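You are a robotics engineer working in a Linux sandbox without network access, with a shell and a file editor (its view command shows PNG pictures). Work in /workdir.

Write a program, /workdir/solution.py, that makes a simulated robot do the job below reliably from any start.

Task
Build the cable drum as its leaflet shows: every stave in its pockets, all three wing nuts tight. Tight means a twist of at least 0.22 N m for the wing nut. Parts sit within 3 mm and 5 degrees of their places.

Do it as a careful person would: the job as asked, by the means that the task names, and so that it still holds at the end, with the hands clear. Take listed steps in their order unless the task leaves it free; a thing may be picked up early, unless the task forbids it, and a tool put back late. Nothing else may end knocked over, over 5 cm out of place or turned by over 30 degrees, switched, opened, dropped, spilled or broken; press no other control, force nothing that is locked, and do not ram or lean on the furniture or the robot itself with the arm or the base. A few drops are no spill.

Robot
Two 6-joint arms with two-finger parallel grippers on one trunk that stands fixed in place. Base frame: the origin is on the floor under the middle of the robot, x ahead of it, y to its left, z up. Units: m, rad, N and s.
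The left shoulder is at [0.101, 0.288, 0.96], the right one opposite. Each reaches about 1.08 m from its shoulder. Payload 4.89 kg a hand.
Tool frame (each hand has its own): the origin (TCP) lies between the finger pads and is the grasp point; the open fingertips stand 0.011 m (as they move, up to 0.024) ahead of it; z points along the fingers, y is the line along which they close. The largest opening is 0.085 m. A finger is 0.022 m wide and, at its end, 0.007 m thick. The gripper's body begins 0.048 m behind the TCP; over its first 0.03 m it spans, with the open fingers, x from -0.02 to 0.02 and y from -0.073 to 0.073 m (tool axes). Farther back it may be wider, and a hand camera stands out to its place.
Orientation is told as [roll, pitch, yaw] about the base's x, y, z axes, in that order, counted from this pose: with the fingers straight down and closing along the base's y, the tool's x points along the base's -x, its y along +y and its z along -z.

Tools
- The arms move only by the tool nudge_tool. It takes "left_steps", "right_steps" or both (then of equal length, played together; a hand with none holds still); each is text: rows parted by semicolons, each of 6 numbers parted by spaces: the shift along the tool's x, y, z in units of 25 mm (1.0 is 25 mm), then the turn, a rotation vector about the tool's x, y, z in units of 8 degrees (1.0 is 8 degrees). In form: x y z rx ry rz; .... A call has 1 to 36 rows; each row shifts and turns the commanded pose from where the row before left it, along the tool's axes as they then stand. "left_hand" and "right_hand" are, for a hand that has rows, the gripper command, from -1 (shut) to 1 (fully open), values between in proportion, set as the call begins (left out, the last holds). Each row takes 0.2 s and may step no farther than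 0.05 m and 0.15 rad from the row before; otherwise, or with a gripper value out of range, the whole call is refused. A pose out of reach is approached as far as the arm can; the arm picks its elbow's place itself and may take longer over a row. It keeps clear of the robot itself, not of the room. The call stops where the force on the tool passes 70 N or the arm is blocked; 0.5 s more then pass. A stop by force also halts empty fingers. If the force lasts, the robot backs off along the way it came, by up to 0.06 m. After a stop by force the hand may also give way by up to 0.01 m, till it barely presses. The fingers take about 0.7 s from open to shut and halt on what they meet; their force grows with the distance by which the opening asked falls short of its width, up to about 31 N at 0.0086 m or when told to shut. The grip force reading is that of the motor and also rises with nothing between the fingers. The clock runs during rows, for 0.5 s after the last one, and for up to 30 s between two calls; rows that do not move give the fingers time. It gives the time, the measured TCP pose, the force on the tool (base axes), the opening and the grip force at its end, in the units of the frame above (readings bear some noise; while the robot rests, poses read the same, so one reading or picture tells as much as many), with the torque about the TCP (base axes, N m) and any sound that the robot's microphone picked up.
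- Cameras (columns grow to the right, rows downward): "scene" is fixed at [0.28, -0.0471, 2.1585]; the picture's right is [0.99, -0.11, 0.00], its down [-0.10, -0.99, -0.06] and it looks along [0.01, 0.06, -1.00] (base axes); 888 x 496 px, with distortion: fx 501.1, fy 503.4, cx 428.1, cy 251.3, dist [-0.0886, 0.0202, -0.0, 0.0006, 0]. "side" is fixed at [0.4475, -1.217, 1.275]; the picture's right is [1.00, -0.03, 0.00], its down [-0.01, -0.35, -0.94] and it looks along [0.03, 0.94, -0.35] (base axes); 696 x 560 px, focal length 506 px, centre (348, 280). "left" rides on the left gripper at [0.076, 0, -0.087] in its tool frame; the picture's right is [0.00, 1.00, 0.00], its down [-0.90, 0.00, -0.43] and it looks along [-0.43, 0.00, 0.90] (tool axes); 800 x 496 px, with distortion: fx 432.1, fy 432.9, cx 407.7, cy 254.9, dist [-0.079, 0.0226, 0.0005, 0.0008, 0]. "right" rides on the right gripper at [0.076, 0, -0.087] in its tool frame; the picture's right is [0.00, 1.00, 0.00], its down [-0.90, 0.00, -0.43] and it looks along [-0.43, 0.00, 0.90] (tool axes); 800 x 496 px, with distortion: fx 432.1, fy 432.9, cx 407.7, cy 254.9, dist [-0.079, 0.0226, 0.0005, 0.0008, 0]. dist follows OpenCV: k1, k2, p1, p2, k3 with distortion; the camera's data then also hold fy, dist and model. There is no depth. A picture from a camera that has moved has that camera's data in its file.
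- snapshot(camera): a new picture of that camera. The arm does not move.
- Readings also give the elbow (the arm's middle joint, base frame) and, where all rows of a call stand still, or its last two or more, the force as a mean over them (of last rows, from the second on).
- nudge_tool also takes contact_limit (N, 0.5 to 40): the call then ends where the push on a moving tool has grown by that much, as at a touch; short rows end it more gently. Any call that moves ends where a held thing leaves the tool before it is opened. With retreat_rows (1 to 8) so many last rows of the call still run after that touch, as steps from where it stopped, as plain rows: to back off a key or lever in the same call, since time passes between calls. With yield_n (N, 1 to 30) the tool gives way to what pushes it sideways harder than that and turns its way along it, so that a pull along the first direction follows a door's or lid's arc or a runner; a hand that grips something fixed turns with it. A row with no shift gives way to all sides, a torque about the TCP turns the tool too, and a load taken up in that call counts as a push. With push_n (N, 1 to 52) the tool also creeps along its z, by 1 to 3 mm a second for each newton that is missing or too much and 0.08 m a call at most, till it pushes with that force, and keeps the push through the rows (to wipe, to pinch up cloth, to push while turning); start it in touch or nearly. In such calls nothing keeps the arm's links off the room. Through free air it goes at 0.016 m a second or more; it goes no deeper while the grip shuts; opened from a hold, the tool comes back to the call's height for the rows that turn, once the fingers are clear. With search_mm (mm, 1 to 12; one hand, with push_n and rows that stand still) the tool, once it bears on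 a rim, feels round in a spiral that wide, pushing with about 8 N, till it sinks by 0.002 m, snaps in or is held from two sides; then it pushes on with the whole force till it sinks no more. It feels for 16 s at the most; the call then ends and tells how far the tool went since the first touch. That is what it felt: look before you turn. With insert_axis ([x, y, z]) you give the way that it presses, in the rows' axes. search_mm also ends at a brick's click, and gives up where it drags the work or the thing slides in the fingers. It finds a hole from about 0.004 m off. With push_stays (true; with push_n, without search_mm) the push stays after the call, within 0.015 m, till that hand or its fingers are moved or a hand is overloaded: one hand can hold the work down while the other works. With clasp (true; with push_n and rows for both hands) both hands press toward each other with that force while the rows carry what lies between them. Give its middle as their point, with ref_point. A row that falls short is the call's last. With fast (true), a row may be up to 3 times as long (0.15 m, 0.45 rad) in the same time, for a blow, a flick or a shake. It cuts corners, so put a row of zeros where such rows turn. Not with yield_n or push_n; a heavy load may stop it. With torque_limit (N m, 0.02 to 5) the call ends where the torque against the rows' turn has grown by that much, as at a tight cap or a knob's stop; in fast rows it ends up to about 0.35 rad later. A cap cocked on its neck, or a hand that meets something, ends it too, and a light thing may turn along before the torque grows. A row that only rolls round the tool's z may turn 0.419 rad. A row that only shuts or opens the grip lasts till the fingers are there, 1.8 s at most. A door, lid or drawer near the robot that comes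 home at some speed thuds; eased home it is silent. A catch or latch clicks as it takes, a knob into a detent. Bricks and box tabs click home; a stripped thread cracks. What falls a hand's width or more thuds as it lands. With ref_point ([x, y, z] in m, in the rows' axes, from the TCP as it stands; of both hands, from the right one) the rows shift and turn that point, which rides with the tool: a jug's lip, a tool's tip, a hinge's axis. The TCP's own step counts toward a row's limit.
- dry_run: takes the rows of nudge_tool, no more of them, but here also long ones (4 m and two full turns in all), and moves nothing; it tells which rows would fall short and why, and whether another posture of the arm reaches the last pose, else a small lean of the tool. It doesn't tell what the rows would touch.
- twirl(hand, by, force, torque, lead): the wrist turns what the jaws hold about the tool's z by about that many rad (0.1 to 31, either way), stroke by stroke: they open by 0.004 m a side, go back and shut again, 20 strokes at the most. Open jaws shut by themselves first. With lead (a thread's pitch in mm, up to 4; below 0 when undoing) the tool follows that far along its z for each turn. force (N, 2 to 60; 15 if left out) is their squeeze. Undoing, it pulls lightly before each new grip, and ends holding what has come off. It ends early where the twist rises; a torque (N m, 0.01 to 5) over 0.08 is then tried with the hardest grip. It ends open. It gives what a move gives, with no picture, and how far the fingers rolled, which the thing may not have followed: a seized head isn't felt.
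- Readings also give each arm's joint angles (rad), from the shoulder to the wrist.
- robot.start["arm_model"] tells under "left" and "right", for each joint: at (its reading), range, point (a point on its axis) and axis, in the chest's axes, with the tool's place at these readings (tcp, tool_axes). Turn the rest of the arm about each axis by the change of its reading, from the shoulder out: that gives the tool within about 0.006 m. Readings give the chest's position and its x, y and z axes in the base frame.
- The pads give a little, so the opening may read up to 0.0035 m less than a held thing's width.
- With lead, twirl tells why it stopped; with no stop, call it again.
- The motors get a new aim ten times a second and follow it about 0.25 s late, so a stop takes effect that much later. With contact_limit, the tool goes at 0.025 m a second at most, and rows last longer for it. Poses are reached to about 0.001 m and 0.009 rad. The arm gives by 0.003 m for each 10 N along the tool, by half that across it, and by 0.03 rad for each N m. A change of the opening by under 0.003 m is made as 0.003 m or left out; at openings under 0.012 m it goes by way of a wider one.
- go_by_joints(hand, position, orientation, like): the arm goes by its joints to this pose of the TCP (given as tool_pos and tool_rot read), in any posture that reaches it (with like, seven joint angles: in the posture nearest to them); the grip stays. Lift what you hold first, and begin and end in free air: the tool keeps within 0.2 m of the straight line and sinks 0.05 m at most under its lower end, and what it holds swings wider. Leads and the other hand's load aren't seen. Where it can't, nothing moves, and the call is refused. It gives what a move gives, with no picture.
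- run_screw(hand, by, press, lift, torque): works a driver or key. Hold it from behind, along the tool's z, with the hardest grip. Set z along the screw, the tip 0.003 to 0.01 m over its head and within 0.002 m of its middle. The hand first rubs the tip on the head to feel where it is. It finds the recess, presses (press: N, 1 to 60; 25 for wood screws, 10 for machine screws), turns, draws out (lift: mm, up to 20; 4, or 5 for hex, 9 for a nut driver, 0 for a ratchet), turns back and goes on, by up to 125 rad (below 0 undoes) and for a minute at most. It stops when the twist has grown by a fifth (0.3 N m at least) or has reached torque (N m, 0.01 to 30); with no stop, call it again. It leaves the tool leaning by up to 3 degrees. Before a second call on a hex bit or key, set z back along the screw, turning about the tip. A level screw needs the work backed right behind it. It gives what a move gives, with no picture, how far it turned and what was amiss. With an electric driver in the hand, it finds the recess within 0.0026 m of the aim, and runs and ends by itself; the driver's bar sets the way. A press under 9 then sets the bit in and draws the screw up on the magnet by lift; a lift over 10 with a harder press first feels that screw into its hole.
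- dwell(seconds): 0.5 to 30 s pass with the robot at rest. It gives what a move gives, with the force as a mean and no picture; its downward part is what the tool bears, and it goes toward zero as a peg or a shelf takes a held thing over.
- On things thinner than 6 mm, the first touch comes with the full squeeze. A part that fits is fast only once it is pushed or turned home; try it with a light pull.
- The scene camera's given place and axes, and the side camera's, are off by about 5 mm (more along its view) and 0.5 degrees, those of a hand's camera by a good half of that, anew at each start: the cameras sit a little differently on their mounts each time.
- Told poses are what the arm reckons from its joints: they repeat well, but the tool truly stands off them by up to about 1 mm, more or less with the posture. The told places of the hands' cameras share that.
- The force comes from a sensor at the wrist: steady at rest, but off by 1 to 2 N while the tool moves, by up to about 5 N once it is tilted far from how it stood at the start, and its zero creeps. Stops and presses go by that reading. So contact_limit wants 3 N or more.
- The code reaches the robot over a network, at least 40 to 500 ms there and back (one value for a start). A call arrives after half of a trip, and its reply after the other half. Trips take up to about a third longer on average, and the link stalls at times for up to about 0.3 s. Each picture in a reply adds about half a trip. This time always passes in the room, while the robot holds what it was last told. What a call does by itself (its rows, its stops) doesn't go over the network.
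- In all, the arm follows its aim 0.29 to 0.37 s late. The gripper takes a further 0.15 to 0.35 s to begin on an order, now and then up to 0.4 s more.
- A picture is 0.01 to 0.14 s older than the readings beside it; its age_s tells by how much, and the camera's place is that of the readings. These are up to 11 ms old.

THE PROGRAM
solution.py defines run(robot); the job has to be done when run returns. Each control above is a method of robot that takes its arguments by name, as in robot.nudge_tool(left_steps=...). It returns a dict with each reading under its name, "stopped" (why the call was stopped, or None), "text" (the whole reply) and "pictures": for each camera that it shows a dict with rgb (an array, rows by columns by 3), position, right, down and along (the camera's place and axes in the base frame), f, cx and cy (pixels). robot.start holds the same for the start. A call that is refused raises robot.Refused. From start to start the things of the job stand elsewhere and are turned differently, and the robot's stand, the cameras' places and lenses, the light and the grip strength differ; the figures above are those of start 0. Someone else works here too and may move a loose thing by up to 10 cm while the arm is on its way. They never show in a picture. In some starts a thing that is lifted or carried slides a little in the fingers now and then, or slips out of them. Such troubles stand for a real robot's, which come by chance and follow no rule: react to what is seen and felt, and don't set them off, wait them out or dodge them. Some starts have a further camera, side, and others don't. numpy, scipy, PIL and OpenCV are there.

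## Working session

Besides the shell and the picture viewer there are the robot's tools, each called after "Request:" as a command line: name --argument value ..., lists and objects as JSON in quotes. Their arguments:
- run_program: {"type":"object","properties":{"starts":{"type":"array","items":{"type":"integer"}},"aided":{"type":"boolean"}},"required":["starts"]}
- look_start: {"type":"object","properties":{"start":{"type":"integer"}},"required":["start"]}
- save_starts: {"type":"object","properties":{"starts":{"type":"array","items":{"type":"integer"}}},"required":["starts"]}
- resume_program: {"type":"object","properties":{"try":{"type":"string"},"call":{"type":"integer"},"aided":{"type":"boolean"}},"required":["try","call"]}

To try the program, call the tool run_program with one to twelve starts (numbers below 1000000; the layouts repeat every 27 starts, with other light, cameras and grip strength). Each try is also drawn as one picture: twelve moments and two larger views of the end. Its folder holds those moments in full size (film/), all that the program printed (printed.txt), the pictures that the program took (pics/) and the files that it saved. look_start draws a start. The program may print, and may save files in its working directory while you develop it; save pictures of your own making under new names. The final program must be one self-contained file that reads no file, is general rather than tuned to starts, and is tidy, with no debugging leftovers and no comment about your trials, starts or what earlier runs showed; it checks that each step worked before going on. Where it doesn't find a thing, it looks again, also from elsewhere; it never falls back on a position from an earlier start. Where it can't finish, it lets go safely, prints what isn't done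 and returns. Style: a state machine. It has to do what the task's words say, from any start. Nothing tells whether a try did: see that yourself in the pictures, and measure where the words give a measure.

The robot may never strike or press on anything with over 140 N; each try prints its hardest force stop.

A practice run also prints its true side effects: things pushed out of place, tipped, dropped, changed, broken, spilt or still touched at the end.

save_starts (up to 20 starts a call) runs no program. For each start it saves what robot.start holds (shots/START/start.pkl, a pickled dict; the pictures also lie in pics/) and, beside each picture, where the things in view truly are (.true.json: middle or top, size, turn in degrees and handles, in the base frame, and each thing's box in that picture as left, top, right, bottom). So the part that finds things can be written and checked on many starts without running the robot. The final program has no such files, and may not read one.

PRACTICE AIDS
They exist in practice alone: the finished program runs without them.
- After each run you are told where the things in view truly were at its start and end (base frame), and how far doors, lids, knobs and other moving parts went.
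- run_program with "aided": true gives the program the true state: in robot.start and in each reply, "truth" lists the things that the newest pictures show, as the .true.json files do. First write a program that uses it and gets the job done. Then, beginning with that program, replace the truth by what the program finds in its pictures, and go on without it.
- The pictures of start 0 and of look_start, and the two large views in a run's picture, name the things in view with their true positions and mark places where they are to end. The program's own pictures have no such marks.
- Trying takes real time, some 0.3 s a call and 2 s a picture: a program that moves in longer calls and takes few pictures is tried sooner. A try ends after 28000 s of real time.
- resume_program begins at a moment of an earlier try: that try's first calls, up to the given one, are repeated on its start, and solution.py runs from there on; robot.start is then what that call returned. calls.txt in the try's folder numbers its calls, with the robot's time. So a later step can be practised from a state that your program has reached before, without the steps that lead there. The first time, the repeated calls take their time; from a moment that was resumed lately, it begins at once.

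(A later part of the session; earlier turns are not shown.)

```bash
cd /workdir && wc -l src/*.py dev/*.py && cat src/a_geom.py src/b_vision.py
```

```text
  187 src/a_geom.py
  267 src/b_vision.py
  159 src/c_bench.py
   71 src/d_arm.py
   73 dev/base.py
    7 dev/build.py
   29 dev/e7.py
   35 dev/e8.py
   10 dev/e9.py
   20 dev/harness.py
  158 dev/lib.py
   14 dev/mont.py
   64 dev/off.py
   28 dev/vis0.py
   43 dev/vis1.py
 1165 total
"""Build the cable drum: base flange, nine staves, top flange, three washers, three wing nuts."""
import copy
from collections import namedtuple

import cv2
import numpy as np
from scipy.spatial.transform import Rotation

deg = np.radians
ORIGIN = np.zeros(3)
EX, EY, EZ = np.eye(3)

# ---------------------------------------------------------------- the kit (m)
FLANGE_R, FLANGE_T, AXLE_R = 0.125, 0.015, 0.0128
POCKET_R, POCKET_L, POCKET_W, POCKET_D = 0.0753, 0.047, 0.0129, 0.008
BOLT_CIRCLE, BOLT_R, TIP_R, BOLT_H, HOLE_R, PITCH = 0.0503, 0.004, 0.003, 0.117, 0.0049, 0.00125
BUSH_R, BUSH_BORE, BUSH_H = 0.020, 0.013, 0.016
STAVE_W, STAVE_T, STAVE_L, BEVEL, BEVEL_L = 0.046, 0.012, 0.100, 0.002, 0.004
RACK_STEP, RACK_HALF, RACK_H, RACK_FLOOR = (0.072, 0.055), (0.108, 0.0765), 0.022, 0.006
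WASHER_R, WASHER_T, WASHER_BORE = 0.014, 0.008, 0.005
NUT_SPAN, NUT_R, NUT_H, NUT_WIDEST = 0.038, 0.008, 0.021, 0.0145
COVER_H = STAVE_L - 2 * POCKET_D + FLANGE_T     # top face of the top flange over that of the base


# ---------------------------------------------------------------- poses
def rot(v):
    return Rotation.from_rotvec(v).as_matrix()


def rx(a):
    return rot(EX * a)


def ry(a):
    return rot(EY * a)


def rz(a):
    return rot(EZ * a)


def wrap(a, period=2 * np.pi):
    return (a + period / 2) % period - period / 2


def unit(v):
    return v / np.linalg.norm(v, axis=-1, keepdims=True)


def heading(v):
    return np.arctan2(v[1], v[0])


def outward(a):
    return np.array([np.cos(a), np.sin(a), 0.0])


def angles(n):
    return np.arange(n) * 2 * np.pi / n


def ring(n):
    return np.array([outward(a) for a in angles(n)])


def apart(a, b):
    """Distance over the ground."""
    return np.linalg.norm(np.asarray(a)[..., :2] - np.asarray(b)[..., :2], axis=-1)


def swing(a, b):
    """Rotation vector of the shortest turn from direction a to direction b."""
    axis = np.cross(a, b)
    s = np.linalg.norm(axis)
    return np.zeros(3) if s < 1e-9 else axis / s * np.arctan2(s, a @ b)


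def box(xs, ys, zs):
    return np.array([[x, y, z] for x in xs for y in ys for z in zs], float)


def cylinder(radius, low, high, centre=ORIGIN, n=24):
    return np.r_[ring(n) * radius + EZ * low, ring(n) * radius + EZ * high] + centre


class Pose:
    def __init__(self, p=(0, 0, 0), R=None):
        self.p = np.array(p, float)
        self.R = np.eye(3) if R is None else R

    def __matmul__(self, other):
        return Pose(self.p + self.R @ other.p, self.R @ other.R)

    def __call__(self, points):
        return np.asarray(points, float) @ self.R.T + self.p

    def inv(self):
        return Pose(-self.R.T @ self.p, self.R.T)

    def moved(self, shift):
        return Pose(self.p + shift, self.R)

    def at_height(self, z):
        return Pose([self.p[0], self.p[1], z], self.R)

    def backed(self, distance):
        return self.moved(-distance * self.R[:, 2])

    def spun(self, angle):
        return Pose(self.p, self.R @ rz(angle))

    def nudged(self, twist):
        return self @ Pose(twist[:3], rot(twist[3:]))

    def angle_to(self, other):
        return Rotation.from_matrix(self.R.T @ other.R).magnitude()

    @property
    def yaw(self):
        return heading(self.R[:, 0])


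# A flange's pose: the middle of its top face, with x toward a bolt or a bolt hole.
BOLTS = ring(3) * BOLT_CIRCLE
POCKETS = [Pose(outward(a) * POCKET_R + EZ * (STAVE_L / 2 - POCKET_D), rz(a + np.pi / 2)) for a in angles(9) + deg(20)]
SLOTS = [Pose([i * RACK_STEP[0], j * RACK_STEP[1], RACK_FLOOR + STAVE_L / 2]) for j in (-1, 0, 1) for i in (-1, 0, 1)]


# ---------------------------------------------------------------- the robot
DOWN = np.diag([-1.0, 1.0, -1.0])
MIRROR = {"right": np.eye(3), "left": np.diag([1.0, -1.0, 1.0])}
ARM_BASE = np.array([0.06, -0.42, 0.96])        # of the right arm; the left one mirrors it
SIDE, WRIST, HAND = 0.134, 0.100, 0.242
STRETCH, ROLL_LIMIT = 0.808, 2.95
OPEN, FINGER_HALF = 0.085, 0.011
CAMERA = Pose([0.076, 0, -0.087], ry(-np.arctan2(0.4306, 0.9025)) @ rz(np.pi / 2))


def facing(yaw=0.0, tilt=0.0):
    """Fingers down, then tilted toward the heading yaw; the camera rides on the side away from it."""
    return rz(yaw) @ ry(-tilt) @ DOWN


def fingertip(width):
    """How far the fingertips stand ahead of the TCP at this opening."""
    return np.sqrt(0.05715 ** 2 - (width / 2 - 0.0056) ** 2) - 0.0322


def finger_solids(width):
    """Pads, fingers and links as convex solids in the tool frame."""
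    half, tip = width / 2, fingertip(width)
    solids = []
    for s in (1, -1):
        solids += [box((-FINGER_HALF, FINGER_HALF), (s * half, s * (half + 0.0068)), (tip - 0.038, tip)),
                   np.r_[box((-0.008, 0.008), (s * (half + 0.005), s * (half + 0.012)), (tip - 0.009,)),
                         box((-0.014, 0.014), (s * (half + 0.003), s * (half + 0.022)), (tip - 0.052, tip - 0.036))],
                   np.r_[box((-0.02, 0.02), (s * (half + 0.002), s * (half + 0.022)), (tip - 0.055, tip - 0.043)),
                         box((-0.014, 0.014), (s * 0.03, s * (0.052 + half / 2)), (-0.065,))]]
    return solids


BODY = [box((-0.02, 0.02), (-0.073, 0.073), (-0.078, -0.048)), box((-0.055, 0.045), (-0.045, 0.045), (-0.16, -0.078)),
        CAMERA(box((-0.024, 0.024), (-0.024, 0.024), (-0.03, 0.003))), box((-0.05, 0.05), (-0.05, 0.05), (-0.3, -0.16))]

Posture = namedtuple("Posture", "stretch pitch bend roll wrists")


def posture(side, pose):
    """Elbow-up inverse kinematics, as far as planning needs it."""
    flip = MIRROR[side]
    R = flip @ pose.R @ flip
    outer = flip @ pose.p - HAND * R[:, 2]
    w = outer - ARM_BASE
    pan = heading(w) - np.arcsin(min(1.0, SIDE / np.hypot(w[0], w[1])))
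    ahead, across = outward(pan), outward(pan + np.pi / 2)
    bend = np.arccos(np.clip(R[:, 2] @ across, -1, 1))
    dip = np.arctan2(-R[:, 2] @ ahead, -R[2, 2])
    link = ahead * np.cos(dip) - EZ * np.sin(dip)
    inner = outer - WRIST * link
    stretch = np.hypot((inner - ARM_BASE) @ ahead, inner[2] - ARM_BASE[2])
    roll = np.arctan2(R[:, 1] @ link, -R[:, 0] @ link) * flip[1, 1]
    return Posture(stretch, dip, bend, roll, np.array([outer, inner, inner - SIDE * across]) @ flip)


def reachable(side, pose):
    q = posture(side, pose)
    return 0.3 < q.stretch < STRETCH and abs(q.roll) < ROLL_LIMIT and 0.45 < q.bend < 2.7 and -1.2 < q.pitch < 0.9


# ---------------------------------------------------------------- pictures
MAT = np.array([0.63, 1.0, 0.83])               # colour of the bench mat once a camera's cast is taken out
CHANNELS = {"red": (1, 0, 0),                   # wood against the mat and against holes
            "bare": (1, -MAT[0], 0),            # anything but the mat
            "warm": (0.5, 0.5, -(1 + MAT[0]) / (2 * MAT[2])),       # wood and brass against the mat
            "brass": (0.3, 0.3, -1),            # brass and staves against the flanges
            "steel": (-0.3, -0.3, 1)}


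class View:
    """One picture of a hand camera, with the camera's pose in the base frame."""

    def __init__(self, picture, tool=Pose(), mount=CAMERA, width=OPEN, balance=(1, 1, 1)):
        self.rgb = cv2.GaussianBlur(picture["rgb"] * np.array(balance, np.float32), (0, 0), 0.7)
        self.focal = np.array([picture["f"], picture.get("fy", picture["f"])], float)
        self.centre = np.array([picture["cx"], picture["cy"]], float)
        self.dist = np.array(picture.get("dist", np.zeros(5)), float)
        self.camera = tool @ mount
        self.images = {name: self.rgb @ np.array(weights, np.float32) for name, weights in CHANNELS.items()}
        light = cv2.GaussianBlur(self.rgb.max(2), (0, 0), 0.8) + 6
        bare, warm = (cv2.GaussianBlur(self.images[name], (0, 0), 0.8) / light for name in ("bare", "warm"))
        masks = {"is_warm": warm > 0.2, "is_grey": (bare > 0.13) & (warm <= 0.2), "is_mat": (bare <= 0.13) & (warm <= 0.2)}
        self.images.update({name: mask.astype(np.float32) for name, mask in masks.items()}, colour=self.rgb)
        self.shown = 1 - self.fill([tool(s) for s in finger_solids(width)], 1)
        self.shown[:3], self.shown[-3:], self.shown[:, :3], self.shown[:, -3:] = 0, 0, 0, 0

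    def project(self, points):
        q = (np.asarray(points) - self.camera.p) @ self.camera.R
        depth = np.maximum(q[..., 2], 1e-3)
        x, y = np.clip(q[..., 0] / depth, -3, 3), np.clip(q[..., 1] / depth, -3, 3)
        r = x * x + y * y
        k1, k2, p1, p2, k3 = self.dist
        gain = 1 + r * (k1 + r * (k2 + r * k3))
        return np.stack([x * gain + 2 * p1 * x * y + p2 * (r + 2 * x * x),
                         y * gain + p1 * (r + 2 * y * y) + 2 * p2 * x * y], -1) * self.focal + self.centre

    @staticmethod
    def sample(image, pixels):
        grid = np.asarray(pixels, np.float32)
        flat = grid.reshape(-1, grid.shape[-2], 2)
        values = cv2.remap(image, flat[..., 0], flat[..., 1], cv2.INTER_LINEAR, borderValue=0)
        return values.reshape(grid.shape[:-1] + image.shape[2:])

    def fill(self, solids, grow):
        """Mask of convex solids, given by their corners in the base frame."""
        mask = np.zeros(self.rgb.shape[:2], np.uint8)
        for corners in solids:
            hull = cv2.convexHull(np.round(self.project(corners) * 8).astype(np.int32))
            cv2.fillConvexPoly(mask, hull, 1, shift=3)
        return cv2.dilate(mask, np.ones((2 * grow + 1,) * 2, np.uint8)).astype(np.float32)

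    def behind(self, solids, grow=2):
        """The same view without what these solids hide."""
        view = copy.copy(self)
        view.shown = self.shown * (1 - self.fill(solids, grow))
        return view


def gather(views, points, *names):
    """The mean of each named image at these points over the views that show them, and how many views do."""
    sums = np.zeros((len(names) + 1,) + np.shape(points)[:-1], np.float32)
    for view in views:
        pixels = view.project(points)
        shown = view.sample(view.shown, pixels) > 0.99
        sums += np.array([view.sample(view.images[name], pixels) for name in names] + [shown]) * shown
    return (*(sums[:-1] / np.maximum(sums[-1], 1)), sums[-1])


def share(views, points, name):
    """The mean of an image over the points of each set, as far as they are shown."""
    values, count = gather(views, points, name)
    return (values * count).sum(-1) / np.maximum(count.sum(-1), 1)


# ---------------------------------------------------------------- shapes
def line(a, b, count, bright=ORIGIN, margin=0.08):
    """Points of an edge, each with the edge's direction and the way to its brighter side."""
    a, b = np.array(a, float), np.array(b, float)
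    return np.array([[a + (b - a) * t, unit(b - a), bright] for t in np.linspace(margin, 1 - margin, count)])


def circle(centre, radius, count, bright):
    return np.array([[centre + e * radius, np.cross(EZ, e), bright * e] for e in ring(count)])


def rectangle(pose, half_x, half_y, counts, bright):
    edges = []
    for s in (1, -1):
        edges.append(line(pose((-half_x, s * half_y, 0)), pose((half_x, s * half_y, 0)), counts[0], s * bright * pose.R[:, 1]))
        edges.append(line(pose((s * half_x, -half_y, 0)), pose((s * half_x, half_y, 0)), counts[1], s * bright * pose.R[:, 0], 0.25))
    return np.concatenate(edges)


class Drawing:
    """A part known by fixed edges, which show in one channel."""

    def __init__(self, channel, edges):
        self.channel, self.fixed = channel, np.concatenate(edges)

    def edges(self, view, pose):
        return self.fixed


class Outline:
    """A part known by the outline of a few convex pieces."""

    def __init__(self, channel, pieces):
        self.channel, self.pieces = channel, pieces

    def edges(self, view, pose):
        eye = pose.inv()(view.camera.p)
        flats = [view.project(pose(p)).astype(np.float32) for p in self.pieces]
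        orders = [cv2.convexHull(f, returnPoints=False).ravel() for f in flats]
        found = []
        for k, (piece, flat, order) in enumerate(zip(self.pieces, flats, orders)):
            others = [f[o] for j, (f, o) in enumerate(zip(flats, orders)) if j != k]
            for i, j in zip(order, np.roll(order, -1)):
                count = int(min(10, round(np.linalg.norm(flat[j] - flat[i]) / 3)))
                along = unit(piece[j] - piece[i])
                inward = unit(np.cross(along, piece[i] - eye))
                inward *= np.sign(inward @ (piece.mean(0) - piece[i]))
                for t in (np.arange(count) + 0.5) / max(count, 1):
                    pixel = tuple(map(float, flat[i] + (flat[j] - flat[i]) * t))
                    if all(cv2.pointPolygonTest(o, pixel, True) < -2 for o in others):
                        found.append([piece[i] + (piece[j] - piece[i]) * t, along, inward])
        return np.array(found).reshape(-1, 3, 3)


def finger_edges():
    """The light strip on each open finger and the far edges of its pad, in the tool frame."""
    half, tip, root = 0.0426, 0.011, -0.0265
    edges = []
    for s in (1, -1):
        inner, outer = s * (half + 0.00144), s * (half + 0.0065)
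        edges += [line((FINGER_HALF, inner, root), (FINGER_HALF, inner, tip - 0.002), 14, s * EY),
                  line((FINGER_HALF, outer, root), (FINGER_HALF, outer, tip - 0.002), 14, -s * EY),
                  line((FINGER_HALF, inner, root), (FINGER_HALF, outer, root), 7, EZ, 0.2),
                  line((-FINGER_HALF, s * half, root), (-FINGER_HALF, s * half, tip - 0.002), 14),
                  line((-0.008, s * half, tip), (0.008, s * half, tip), 7)]
    return edges


def nut_pieces():
    """Origin in the middle of the base, z up the bore, x along the wings."""
    wing = np.array([[7.3, 2.8], [15.2, 7.3], [19.0, 14.5], [18.1, 20.3], [12.0, 21.0], [5.6, 9.8]]) / 1000
    hub = np.r_[ring(16) * NUT_R, ring(16) * 0.0064 + EZ * 0.0105]
    return [hub] + [np.array([[s * u, v, h] for u, h in wing for v in (-0.002, 0.002)]) for s in (1, -1)]


def stave_corners():
    """Origin in the middle, x along the width, y through the thickness, z along the length."""
    w, t, h = STAVE_W / 2, STAVE_T / 2, STAVE_L / 2
    return np.r_[box((-w, w), (-t, t), (BEVEL_L - h, h - BEVEL_L)), box((BEVEL - w, w - BEVEL), (BEVEL - t, t - BEVEL), (-h, h))]


PIECES = {"stave": [stave_corners()], "nut": nut_pieces(), "washer": [cylinder(WASHER_R, 0, WASHER_T)],
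          "cover": [cylinder(FLANGE_R, -FLANGE_T, 0, n=48), cylinder(BUSH_R, 0, BUSH_H)],
          "base": [cylinder(FLANGE_R, -FLANGE_T, 0, n=48)] + [cylinder(BOLT_R, 0, BOLT_H, b, 8) for b in BOLTS],
          "rack": [box((-RACK_HALF[0], RACK_HALF[0]), (-RACK_HALF[1], RACK_HALF[1]), (0, RACK_H))]}

FINGERS = Drawing("colour", finger_edges())
RIM = Drawing("red", [circle(ORIGIN, FLANGE_R, 90, -1)])
POCKET_RING = Drawing("red", [rectangle(p.at_height(0), POCKET_L / 2, POCKET_W / 2, (8, 3), 1) for p in POCKETS])
BASE = Drawing("red", [RIM.fixed, POCKET_RING.fixed, circle(ORIGIN, AXLE_R, 20, 1)])
COVER = Drawing("red", [RIM.fixed] + [circle(b, HOLE_R, 20, 1) for b in BOLTS])
TIP = Drawing("steel", [circle(ORIGIN, TIP_R, 24, -1)])
TIPS = Drawing("steel", [circle(b + EZ * BOLT_H, TIP_R, 20, -1) for b in BOLTS])
RACK = Drawing("bare", [rectangle(Pose(EZ * RACK_H), *RACK_HALF, (30, 20), -1)])
WASHER_ON_MAT = Drawing("bare", [circle(EZ * WASHER_T, WASHER_R - 0.0002, 40, -1)])
WASHER = Drawing("steel", [circle(EZ * WASHER_T, WASHER_R - 0.0002, 48, -1), circle(EZ * WASHER_T, WASHER_BORE, 20, 1)])
NUT = Outline("brass", PIECES["nut"])
STAVE = Outline("brass", PIECES["stave"])


# ---------------------------------------------------------------- fitting shapes to pictures
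def seek(view, shape, pose, reach):
    """Look across each of the shape's edges for the strongest step in the picture."""
    edges = shape.edges(view, pose)
    if len(edges):
        edges = edges[view.sample(view.shown, view.project(pose(edges[:, 0]))) > 0.99]
    if not len(edges):
        return np.zeros((0, 3)), np.zeros((0, 2)), np.zeros((0, 2)), 0
    pixels = view.project(pose(edges[:, 0]))
    along = unit(view.project(pose(edges[:, 0] + 1e-4 * edges[:, 1])) - pixels)
    normal = along[:, ::-1] * (1, -1)
    side = ((view.project(pose(edges[:, 0] + 1e-4 * edges[:, 2])) - pixels) * normal).sum(1)
    normal[side < 0] *= -1
    steps = np.arange(-reach - 1.5, reach + 1.6, 0.5)
    lines = pixels[:, None] + steps[None, :, None] * normal[:, None]
    profile = np.mean([view.sample(view.images[shape.channel], lines + k * along[:, None]) for k in (-1.2, 0, 1.2)], axis=0)
    slope = profile[:, 2:] - profile[:, :-2]
    if slope.ndim == 3:
        slope = np.linalg.norm(slope, axis=2)
    rows, peak = np.arange(len(slope)), slope[:, 1:-1].argmax(1) + 1
    before, top, after = slope[rows, peak - 1], slope[rows, peak], slope[rows, peak + 1]
    offset = steps[peak + 1] + 0.25 * (before - after) / np.minimum(before - 2 * top + after, -1e-6)
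    good = (top > 2.5) & (top >= before) & (top >= after)
    return edges[good, 0], (pixels + normal * offset[:, None])[good], normal[good], len(edges)


Fit = namedtuple("Fit", "pose support count")


def fit(views, shape, pose, slack, reaches=(6, 3, 2)):
    """Move the shape onto the edges seen. slack: how far it may shift and turn along its own axes (0: not)."""
    slack = np.array(slack, float)
    free = np.eye(6)[slack > 0] * slack[slack > 0, None]
    x = np.zeros(len(free))

    def misses(x):
        now = pose.nudged(x @ free)
        return np.concatenate([((v.project(now(p)) - q) * n).sum(1) for v, (p, q, n, _) in zip(views, seen)])

    for reach in reaches:
        seen = [seek(v, shape, pose.nudged(x @ free), reach) for v in views]
        for scale in (reach / 2, reach / 3, reach / 4, reach / 4):
            r = misses(x)
            J = np.array([(misses(x + 1e-3 * e) - r) * 1e3 for e in np.eye(len(x))]).T
            weight = 0.5 / (1 + (r / scale) ** 2)
            x = x - np.linalg.solve(J.T @ (J * weight[:, None]) + np.eye(len(x)), J.T @ (r * weight) + x)
    count = int((np.abs(misses(x)) < 0.9).sum())
    return Fit(pose.nudged(x @ free), count / max(1, sum(s[3] for s in seen)), count)


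def best_guess(views, shape, guesses, step, limit=25):
    """The pose under which the bright side of the shape's edges stands out most from the other."""
    frames = np.array([np.r_[g.R.T, [g.p]] for g in guesses])
    score = np.zeros(len(guesses))
    for view in views:
        edges = shape.edges(view, guesses[len(guesses) // 2])
        edges = edges[np.abs(edges[:, 2]).sum(1) > 0]
        if len(edges):
            (bright, count), (dark, other) = (gather([view], np.c_[edges[:, 0] + s * edges[:, 2], np.ones(len(edges))] @ frames,
                                                     shape.channel) for s in (step, -step))
            score += (np.clip(bright - dark, -limit / 4, limit) * count * other).sum(1)
    return guesses[score.argmax()]


def around(pose, *spans):
    """Poses on a grid about this one; a span is (axis 0 to 5, reach, step)."""
    twists = np.zeros((1, 6))
    for axis, reach, step in spans:
        count = round(reach / step)
        twists = (twists[:, None] + np.outer(np.arange(-count, count + 1) * step, np.eye(6)[axis])).reshape(-1, 6)
    turns = Rotation.from_rotvec(twists[:, 3:]).as_matrix()
    return [pose @ Pose(t[:3], R) for t, R in zip(twists, turns)]


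def find_mount(pictures):
    """Where the camera truly sits on its hand, from the open fingers in its pictures."""
    views = [View(p) for p in pictures]
    for view in views:
        view.shown = np.ones_like(view.shown)
        view.images["light"] = 60 * np.log(view.rgb.min(2) + 10)
    shifts = around(Pose(R=CAMERA.R), (0, 0.007, 0.0007), (1, 0.007, 0.0007), (2, 0.0105, 0.0015))
    guess = best_guess(views, Drawing("light", [FINGERS.fixed]), [Pose(s.p) for s in shifts], 0.0008)
    found = fit(views, FINGERS, guess, [0.005] * 3 + [0.004] * 3, (4, 2, 2))
    return found.pose.inv() @ CAMERA if found.support > 0.5 else None


def find_balance(pictures):
    """Gains that give the bench mat its true colour in this camera's pictures."""
    rgb = np.concatenate([cv2.blur(v.rgb, (7, 7))[v.shown > 0] for v in map(View, pictures)])
    mat = rgb[(rgb[:, 0] < 0.75 * rgb[:, 1]) & (rgb[:, 2] < 1.05 * rgb[:, 1]) & (rgb[:, 1] > 25)]
    return MAT / np.median(mat / mat[:, 1:2], axis=0) if len(mat) > 20000 else None
```

```bash
cd /workdir && cat src/c_bench.py src/d_arm.py dev/build.py dev/harness.py dev/off.py /tmp/t1.py
```

```text
# ---------------------------------------------------------------- finding things on the bench
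class Plan:
    """A grid laid over the bench."""

    def __init__(self, low, high, cell):
        self.low, self.cell = np.array(low[:2], float), cell
        self.xy = np.stack(np.meshgrid(*(np.arange(low[i], high[i], cell) for i in (0, 1)), indexing="ij"), -1)
        self.shape = self.xy.shape[:2]

    def points(self, z):
        return np.dstack([self.xy, np.full(self.shape, z)])

    def index(self, points):
        cells = np.round((np.asarray(points)[..., :2] - self.low) / self.cell).astype(int)
        return np.clip(cells[..., 0], 0, self.shape[0] - 1), np.clip(cells[..., 1], 0, self.shape[1] - 1)

    def offsets(self, reach):
        steps = np.arange(-int(reach / self.cell) - 1, int(reach / self.cell) + 2) * self.cell
        return np.stack(np.meshgrid(steps, steps, [0.0], indexing="ij"), -1)[:, :, 0]

    def mean(self, image, kernel):
        return cv2.filter2D(image, -1, kernel.astype(np.float32) / kernel.sum(), borderType=cv2.BORDER_CONSTANT)

    def ring_mean(self, image, inner, outer):
        radius = apart(self.offsets(outer), ORIGIN)
        return self.mean(image, (radius >= inner) & (radius <= outer))

    def grown(self, image, by):
        return cv2.dilate(image, (apart(self.offsets(by), ORIGIN) <= by + 1e-6).astype(np.uint8))

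    def room(self, mask):
        """For each cell of a mask, the distance to the nearest cell outside it."""
        return cv2.distanceTransform(mask.astype(np.uint8), cv2.DIST_L2, 5) * self.cell

    def peaks(self, score, least, spacing):
        score, found = score.copy(), []
        while score.max() > least and len(found) < 12:
            found.append(np.unravel_index(score.argmax(), self.shape))
            score[apart(self.xy, self.xy[found[-1]]) < spacing] = -np.inf
        return found

    def heights(self, solids):
        """The top of the highest solid over each cell; 0 where there is none."""
        tops = np.zeros(self.shape, np.float32)
        for corners in sorted(solids, key=lambda c: c[:, 2].max()):
            cells = np.round((corners[:, 1::-1] - self.low[::-1]) / self.cell * 8).astype(np.int32)
            cv2.fillConvexPoly(tops, cv2.convexHull(cells), float(corners[:, 2].max()), shift=3)
        return tops


REACH_LOW, REACH_HIGH = (0.4, -0.75), (1.3, 0.85)
PLAN = Plan(REACH_LOW, REACH_HIGH, 0.002)
ROUGH = Plan(REACH_LOW, REACH_HIGH, 0.005)
Part = namedtuple("Part", "kind pose")


def solids_of(parts):
    return [part.pose(piece) for part in parts for piece in PIECES[part.kind]]


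def upright(part):
    return part.pose.R[2, 2] > 0.95


def middle(part):
    return part.pose(EZ * NUT_H / 2) if part.kind == "nut" else part.pose.p


def find_flanges(views):
    """The wooden discs in view: a base with its bolts and a cover with its bush, at whatever height."""
    levels = np.arange(0.66, 0.94, 0.0125)
    scores = []
    for z in levels:
        warm, count = gather(views, ROUGH.points(z), "is_warm")
        wood = (2 * warm - 1) * (count > 0)
        scores.append(ROUGH.ring_mean(wood, FLANGE_R - 0.022, FLANGE_R - 0.003) - ROUGH.ring_mean(wood, FLANGE_R + 0.003, FLANGE_R + 0.022))
    found = {}
    for cell in ROUGH.peaks(np.max(scores, axis=0), 1.0, 0.2):
        guess = Pose([*ROUGH.xy[cell], levels[np.argmax([s[cell] for s in scores])]])
        guess = best_guess(views, RIM, around(guess, (0, 0.012, 0.003), (1, 0.012, 0.003), (2, 0.024, 0.003)), 0.003, 60)
        disc = fit(views, RIM, guess, (0.01, 0.01, 0.01, 0, 0, 0))
        if disc.support > 0.45:
            bushed = share(views, disc.pose(ring(24) * (BUSH_R + BUSH_BORE) / 2 + EZ * BUSH_H), "is_warm") < 0.4
            found.setdefault("cover" if bushed else "base", (turn_of_cover if bushed else turn_of_base)(views, disc.pose))
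    return found


def turn_of_cover(views, disc):
    holes = np.concatenate([b + np.r_[ring(12) * 0.003, ring(6) * 0.010] for b in BOLTS])
    turns = around(disc, (5, deg(60), deg(1)))
    return turns[share(views, [t(holes) for t in turns], "warm").argmin()]


def turn_of_base(views, disc):
    """The pockets give the turn up to a ninth; the bolts stand in every third gap."""
    guess = best_guess(views, POCKET_RING, around(disc, (5, deg(20), deg(1))), 0.002)
    base = fit(views, BASE, guess, (0.003, 0.003, 0.003, 0, 0, 0.03), (3, 2)).pose

    def bolts_seen(pose):
        axes = pose(np.concatenate([b + np.outer(np.linspace(0.01, BOLT_H - 0.004, 20), EZ) for b in BOLTS]))
        total = 0
        for view in views:
            aside = 2 * BOLT_R * unit(np.cross(axes - view.camera.p, EZ))
            on, left, right = (view.sample(view.rgb, view.project(axes + s * aside)) for s in (0, 1, -1))
            ridge = np.minimum(np.linalg.norm(on - left, axis=1), np.linalg.norm(on - right, axis=1))
            total += np.minimum(ridge, 40) @ view.sample(view.shown, view.project(axes))
        return total

    return max((base.spun(deg(a)) for a in (0, 40, 80)), key=bolts_seen)


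def find_rack(views, z):
    """The dark rack, with or without staves in it."""
    grey, mat, count = gather(views, ROUGH.points(z + RACK_H), "is_grey", "is_mat")
    dark = (grey > 0.3) & (gather(views, ROUGH.points(z + RACK_H), "bare")[0] < 45)
    taken = ((mat < 0.5) & (count > 0)).astype(np.float32)
    best = (0, None)
    for yaw in np.arange(0, np.pi, deg(5)):
        beyond = (np.abs(ROUGH.offsets(0.16) @ rz(yaw))[..., :2] - RACK_HALF).max(-1)
        inside, border = beyond < 0, (beyond > 0) & (beyond < 0.02)
        score = np.minimum(ROUGH.mean(dark.astype(np.float32), inside) * 4, 1) * (ROUGH.mean(taken, inside) - ROUGH.mean(taken, border))
        if score.max() > best[0]:
            best = (score.max(), Pose([*ROUGH.xy[np.unravel_index(score.argmax(), ROUGH.shape)], z], rz(yaw)))
    if best[0] < 0.4:
        return None
    guess = best_guess(views, RACK, around(best[1], (0, 0.024, 0.003), (1, 0.024, 0.003), (5, deg(6), deg(1.5))), 0.003, 10)
    return fit(views, RACK, guess, (0.005, 0.005, 0, 0, 0, 0.03)).pose


def fit_nut(views, spot):
    """The nut near this spot of the bench, lying or standing, whichever suits the pictures better."""
    body = np.concatenate([0.75 * piece + 0.25 * piece.mean(0) for piece in PIECES["nut"]])
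    lying = Pose([0, NUT_H / 2, NUT_R], rx(np.pi / 2))
    fits = []
    for way, slack in ((lying, (0.004, 0, 0.004, 0.05, 0.2, 0.1)), (Pose(), (0.004, 0.004, 0, 0, 0, 0.2))):
        guesses = [g @ way for g in around(Pose(spot), (0, 0.006, 0.0015), (1, 0.006, 0.0015), (5, np.pi, deg(10)))]
        guess = guesses[share(views, [g(body) for g in guesses], "is_warm").argmax()]
        fits.append(fit(views, NUT, guess, slack, (5, 3, 2)))
    return max(fits, key=lambda f: f.support)


def find_small_parts(views, plan, z):
    """Washers and nuts that lie on the mat."""
    mat, grey, warm, _ = gather(views, plan.points(z + WASHER_T), "is_mat", "is_grey", "is_warm")
    parts = []
    score = (plan.ring_mean(grey, 0.0065, 0.0125) - plan.ring_mean(grey, 0.016, 0.02)) * (plan.ring_mean(mat, 0.016, 0.022) > 0.35)
    for cell in plan.peaks(score, 0.4, 0.025):
        found = fit(views, WASHER_ON_MAT, Pose([*plan.xy[cell], z]), (0.004, 0.004, 0, 0, 0, 0))
        if found.support > 0.55 and found.count > 15:
            parts.append(Part("washer", found.pose))
    score = (plan.ring_mean(warm, 0, 0.017) - 2 * plan.ring_mean(warm, 0.024, 0.028)) * (plan.ring_mean(mat, 0.022, 0.028) > 0.35)
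    for cell in plan.peaks(score, 0.12, 0.035):
        weight = warm * (apart(plan.xy, plan.xy[cell]) < 0.024)
        found = fit_nut(views, [*np.tensordot(weight, plan.xy, 2) / weight.sum(), z])
        if found.support > 0.45 and found.count > 15:
            parts.append(Part("nut", found.pose))
    return parts


# ---------------------------------------------------------------- the arms
class Trouble(Exception):
    """A step went wrong; the message says how."""


class Arm:
    def __init__(self, robot, side, readings):
        self.robot, self.side, self.readings = robot, side, readings
        self.mount, self.mat = CAMERA, None

    @property
    def pose(self):
        turn = Rotation.from_euler("xyz", self.readings[self.side + "_tool_rot"]).as_matrix()
        return Pose(self.readings[self.side + "_tool_pos"], turn @ DOWN)

    @property
    def width(self):
        return self.readings[self.side + "_width"]

    def holds(self, width):
        return width - 0.004 < self.width < width + 0.002

    def call(self, control, **arguments):
        self.readings.update(getattr(self.robot, control)(**arguments))
        return self.readings["stopped"]

    def line(self, start, goal, step):
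        """Poses along a straight line, with the wrist rolling the way that its range allows."""
        lean = swing(start.R[:, 2], goal.R[:, 2])
        roll = heading(((rot(lean) @ start.R).T @ goal.R)[:, 0])
        by_wrist = posture(self.side, goal).roll - posture(self.side, start).roll
        roll += 2 * np.pi * np.round((by_wrist - roll) / (2 * np.pi))
        count = int(np.ceil(max(1, np.linalg.norm(goal.p - start.p) / step, np.hypot(np.linalg.norm(lean), roll) / 0.14)))
        return [Pose(start.p + (goal.p - start.p) * t, rot(lean * t) @ start.R @ rz(roll * t))
                for t in np.arange(1, count + 1) / count]

    def play(self, poses, opening=None, **options):
        """Send the poses as rows; gives the reason of a stop, or None."""
        if opening is not None:
            options[self.side + "_hand"] = float(np.clip(2 * opening / OPEN - 1, -1, 1))
        for first in range(0, len(poses), 36):
            batch = poses[first:first + 36]
            steps = [a.inv() @ b for a, b in zip([self.pose] + batch, batch)]
            rows = [np.r_[s.p / 0.025, Rotation.from_matrix(s.R).as_rotvec() / deg(8)] for s in steps]
            options[self.side + "_steps"] = ";".join(" ".join(f"{v:.5f}" for v in row) for row in rows)
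            if self.call("nudge_tool", **options):
                return self.readings["stopped"]
        return None

    def move(self, *goals, opening=None, step=0.045, **options):
        poses = [self.pose]
        for goal in goals:
            poses += self.line(poses[-1], goal, step) + [goal]
        return self.play(poses[1:], opening, **options)

    def feel(self, goal, force):
        """Go slowly; True if the tool touched something on the way."""
        return bool(self.move(goal, step=0.003, contact_limit=force))

    def grip(self, opening):
        self.play([self.pose], opening)

    def picture(self):
        return self.robot.snapshot(camera=self.side)["pictures"][self.side]

    def look(self):
        view = View(self.picture(), self.pose, self.mount, self.width)
        view.mat = self.mat
        return view
import sys,glob
s=''.join(open(f).read() for f in sorted(glob.glob('/workdir/src/*.py')))
if len(sys.argv)>1:
    s+=open('/workdir/dev/harness.py').read()
    for f in sys.argv[1:]: s+='\n'+open(f).read()
open('/workdir/solution.py','w').write(s)
compile(s,'solution.py','exec');print(len(s.splitlines()),'lines')


# ======== development harness
import pickle as _pk, os as _os, time as _time
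np.set_printoptions(precision=4, suppress=True, linewidth=200)
def show(p): return (p.p*1000).round(2),np.degrees(Rotation.from_matrix(p.R).as_euler('xyz')).round(2)
class Logged:
    def __init__(s, robot):
        s._r=robot; s.start=robot.start; s.n=0; s.last=robot.start
        s.f=open('log.pkl','wb'); _pk.dump(('start',{},robot.start),s.f); s.f.flush()
    def __getattr__(s, name):
        def f(**k):
            r=getattr(s._r,name)(**k); s.n+=1
            q=dict(r); q['pictures']={c:{a:b for a,b in p.items() if a!='rgb'} for c,p in (r.get('pictures') or {}).items()}
            _pk.dump((name,k,q),s.f); s.f.flush(); s.last=r
            return r
        return f
def tell(a,tag=''):
    r=a.readings;h=a.side
    print(tag,(a.pose.p*1000).round(1),r[h+'_tool_rot'],'F',r[h+'_contact_force'],'T',r[h+'_wrist_torque'],'w',r[h+'_width'],r[h+'_finger_force'],'t',r['clock'],str(r['stopped'])[:60])
import pickle,glob,json,time,sys,os
for _f in sorted(glob.glob('/workdir/src/*.py')): exec(compile(open(_f).read(),_f,'exec'))
np.set_printoptions(precision=4,suppress=True,linewidth=200)
def toolpose(l,h): return Pose(l[h+'_tool_pos'],Rotation.from_euler('xyz',l[h+'_tool_rot']).as_matrix()@DOWN)
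_M={}
def startinfo(s,h):
    if (s,h) not in _M:
        d=pickle.load(open(f'/workdir/shots/{s}/start.pkl','rb'));_M[s,h]=find_mount([d['pictures'][h]]),find_balance([d['pictures'][h]])
    return _M[s,h]
def old(f,h,s=0):
    d=pickle.load(open('/workdir/runs/'+f+'.pkl','rb'));m,c=startinfo(s,h);v=View(d['pic'],toolpose(d['last'],h),m,d['last'][h+'_width'],c);v.tool=toolpose(d['last'],h);return v
def show(p): return (p.p*1000).round(2),np.degrees(Rotation.from_matrix(p.R).as_euler('xyz')).round(2)
def overlay(v,items,crop=None,sc=2,ch=None,label=None):
    im=np.clip(v.rgb,0,255).astype(np.uint8)[:,:,::-1].copy();im=(255*(im/255.)**0.75).astype(np.uint8)
    if ch: x=v.images[ch];im=np.dstack([np.clip(x*255 if ch.startswith('is_') else x*2.5+100,0,255).astype(np.uint8)]*3)
    im[v.shown==0,2]=np.minimum(im[v.shown==0,2].astype(int)+25,255)
    im=cv2.resize(im,None,fx=sc,fy=sc,interpolation=cv2.INTER_CUBIC if sc>=1 else cv2.INTER_AREA)
    for shape,pose in items:
        e=shape.edges(v,pose)
        if len(e):
          for q in v.project(pose(e[:,0])): cv2.circle(im,tuple(np.round(((q+.5)*sc-.5)*8).astype(int)),8,(255,0,255),-1,shift=3)
    if crop is not None: x0,y0,x1,y1=[max(0,int(c*sc)) for c in crop];im=im[y0:y1,x0:x1].copy()
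    if label is not None: cv2.putText(im,str(label),(3,14),0,0.5,(0,255,255),1)
    return im
def grid(ims,cols,name='a'):
    H=max(i.shape[0] for i in ims);W=max(i.shape[1] for i in ims)
    ims=[cv2.copyMakeBorder(i,0,H-i.shape[0],0,W-i.shape[1],0) for i in ims]
    while len(ims)%cols:ims.append(ims[0]*0)
    cv2.imwrite(f'/workdir/v/{name}.png',np.vstack([np.hstack(ims[k:k+cols]) for k in range(0,len(ims),cols)]))
def readlog(run):
    out=[];f=open(f'/workdir/runs/{run}/log.pkl','rb')
    while True:
        try: out.append(pickle.load(f))
        except Exception: return out
def shots_of(run):
    log=readlog(run);rd=dict(log[0][2]);files=sorted(glob.glob(f'/workdir/runs/{run}/pics/*.png'),key=lambda f:int(os.path.basename(f).split('_')[0]))
    files=[f for f in files if not os.path.basename(f).startswith('000')];out=[]
    for i,(n,a,r) in enumerate(log[1:]):
        if n=='snapshot':
            if len(out)>=len(files):break
            h=a['camera'];out.append(dict(side=h,pic=dict(r['pictures'][h]),file=files[len(out)],tool=toolpose(rd,h),width=rd[h+'_width'],call=i+1,clock=rd['clock'],truth=r.get('truth')))
        elif n!='note': rd.update(r)
    return out
def pic_of(s): s['pic']['rgb']=cv2.imread(s['file'])[:,:,::-1];return s['pic']
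def cal_of(run,S):
    f=f'/workdir/runs/{run}/cal.pkl'
    if os.path.exists(f): return {h:(Pose(*m),b) for h,(m,b) in pickle.load(open(f,'rb')).items()}
    c={}
    for h in('left','right'):
        ps=[pic_of(s) for s in [s for s in S if s['side']==h and s['width']>0.084][:3]]
        c[h]=(find_mount(ps),find_balance(ps)) if ps else startinfo(int(run.split('start')[1]),h)
    pickle.dump({h:((m.p,m.R),b) for h,(m,b) in c.items()},open(f,'wb'));return c
def views_of(run,which=None):
    S=shots_of(run);c=cal_of(run,S);vs=[]
    for k,s in enumerate(S):
        if which is not None and not(which(s) if callable(which) else s['call'] in which):continue
        v=View(pic_of(s),s['tool'],c[s['side']][0],s['width'],c[s['side']][1]);v.__dict__.update({k:s[k] for k in('side','tool','width','call','clock','truth')});vs.append(v)
    return vs
def truth_of(s):
    T={}
    for f in glob.glob(f'/workdir/shots/{s%27}/pics/*.true.json'):
        d=json.load(open(f));d=d if isinstance(d,list) else d.get('things',d)
        for t in d: T[t['name'],tuple(t['centre'])]=t
    return list(T.values())
exec(open('/workdir/dev/off.py').read())
for s in range(1,13):
    t0=time.time();vs=views_of(f'009_start{s}');t1=time.time()
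    F=find_flanges(vs);t2=time.time();T=truth_of(s)
    tb=[t for t in T if 'bolted' in t['name']][0]
    print(s,'base err',((F['base'].p-[*tb['centre'][:2],.755])*1000).round(1),round(np.degrees(wrap(F['base'].yaw-deg(tb['yaw']+90),deg(120))),1),'cover',*show(F['cover']),end=' ')
    z=F['base'].p[2]-FLANGE_T
    R=find_rack([v.behind(solids_of([Part(k,p) for k,p in F.items()])) for v in vs],z);t3=time.time();print('rack',*show(R))
    big=[Part(k,p) for k,p in F.items()]+[Part('rack',R)]+[Part('stave',R@q) for q in SLOTS]
    P=find_small_parts([v.behind(solids_of(big)) for v in vs],PLAN,z);t4=time.time()
    o=[]
    for p in P:
        c=[t for t in T if p.kind in t['name']];t=min(c,key=lambda t:apart(t['centre'],middle(p)))
        d=apart(t['centre'],middle(p));o.append(f"{p.kind[0]}{'U' if p.kind=='nut' and upright(p) else ''} {d*1000:.1f}"+(f" y{np.degrees(wrap(p.pose.yaw-deg(t['yaw']),np.pi)):.0f}" if p.kind=='nut' else '')+(f' at {middle(p)[:2]}' if d>0.005 else ''))
    print('    ',o,np.diff([t0,t1,t2,t3,t4]).round(1))
```

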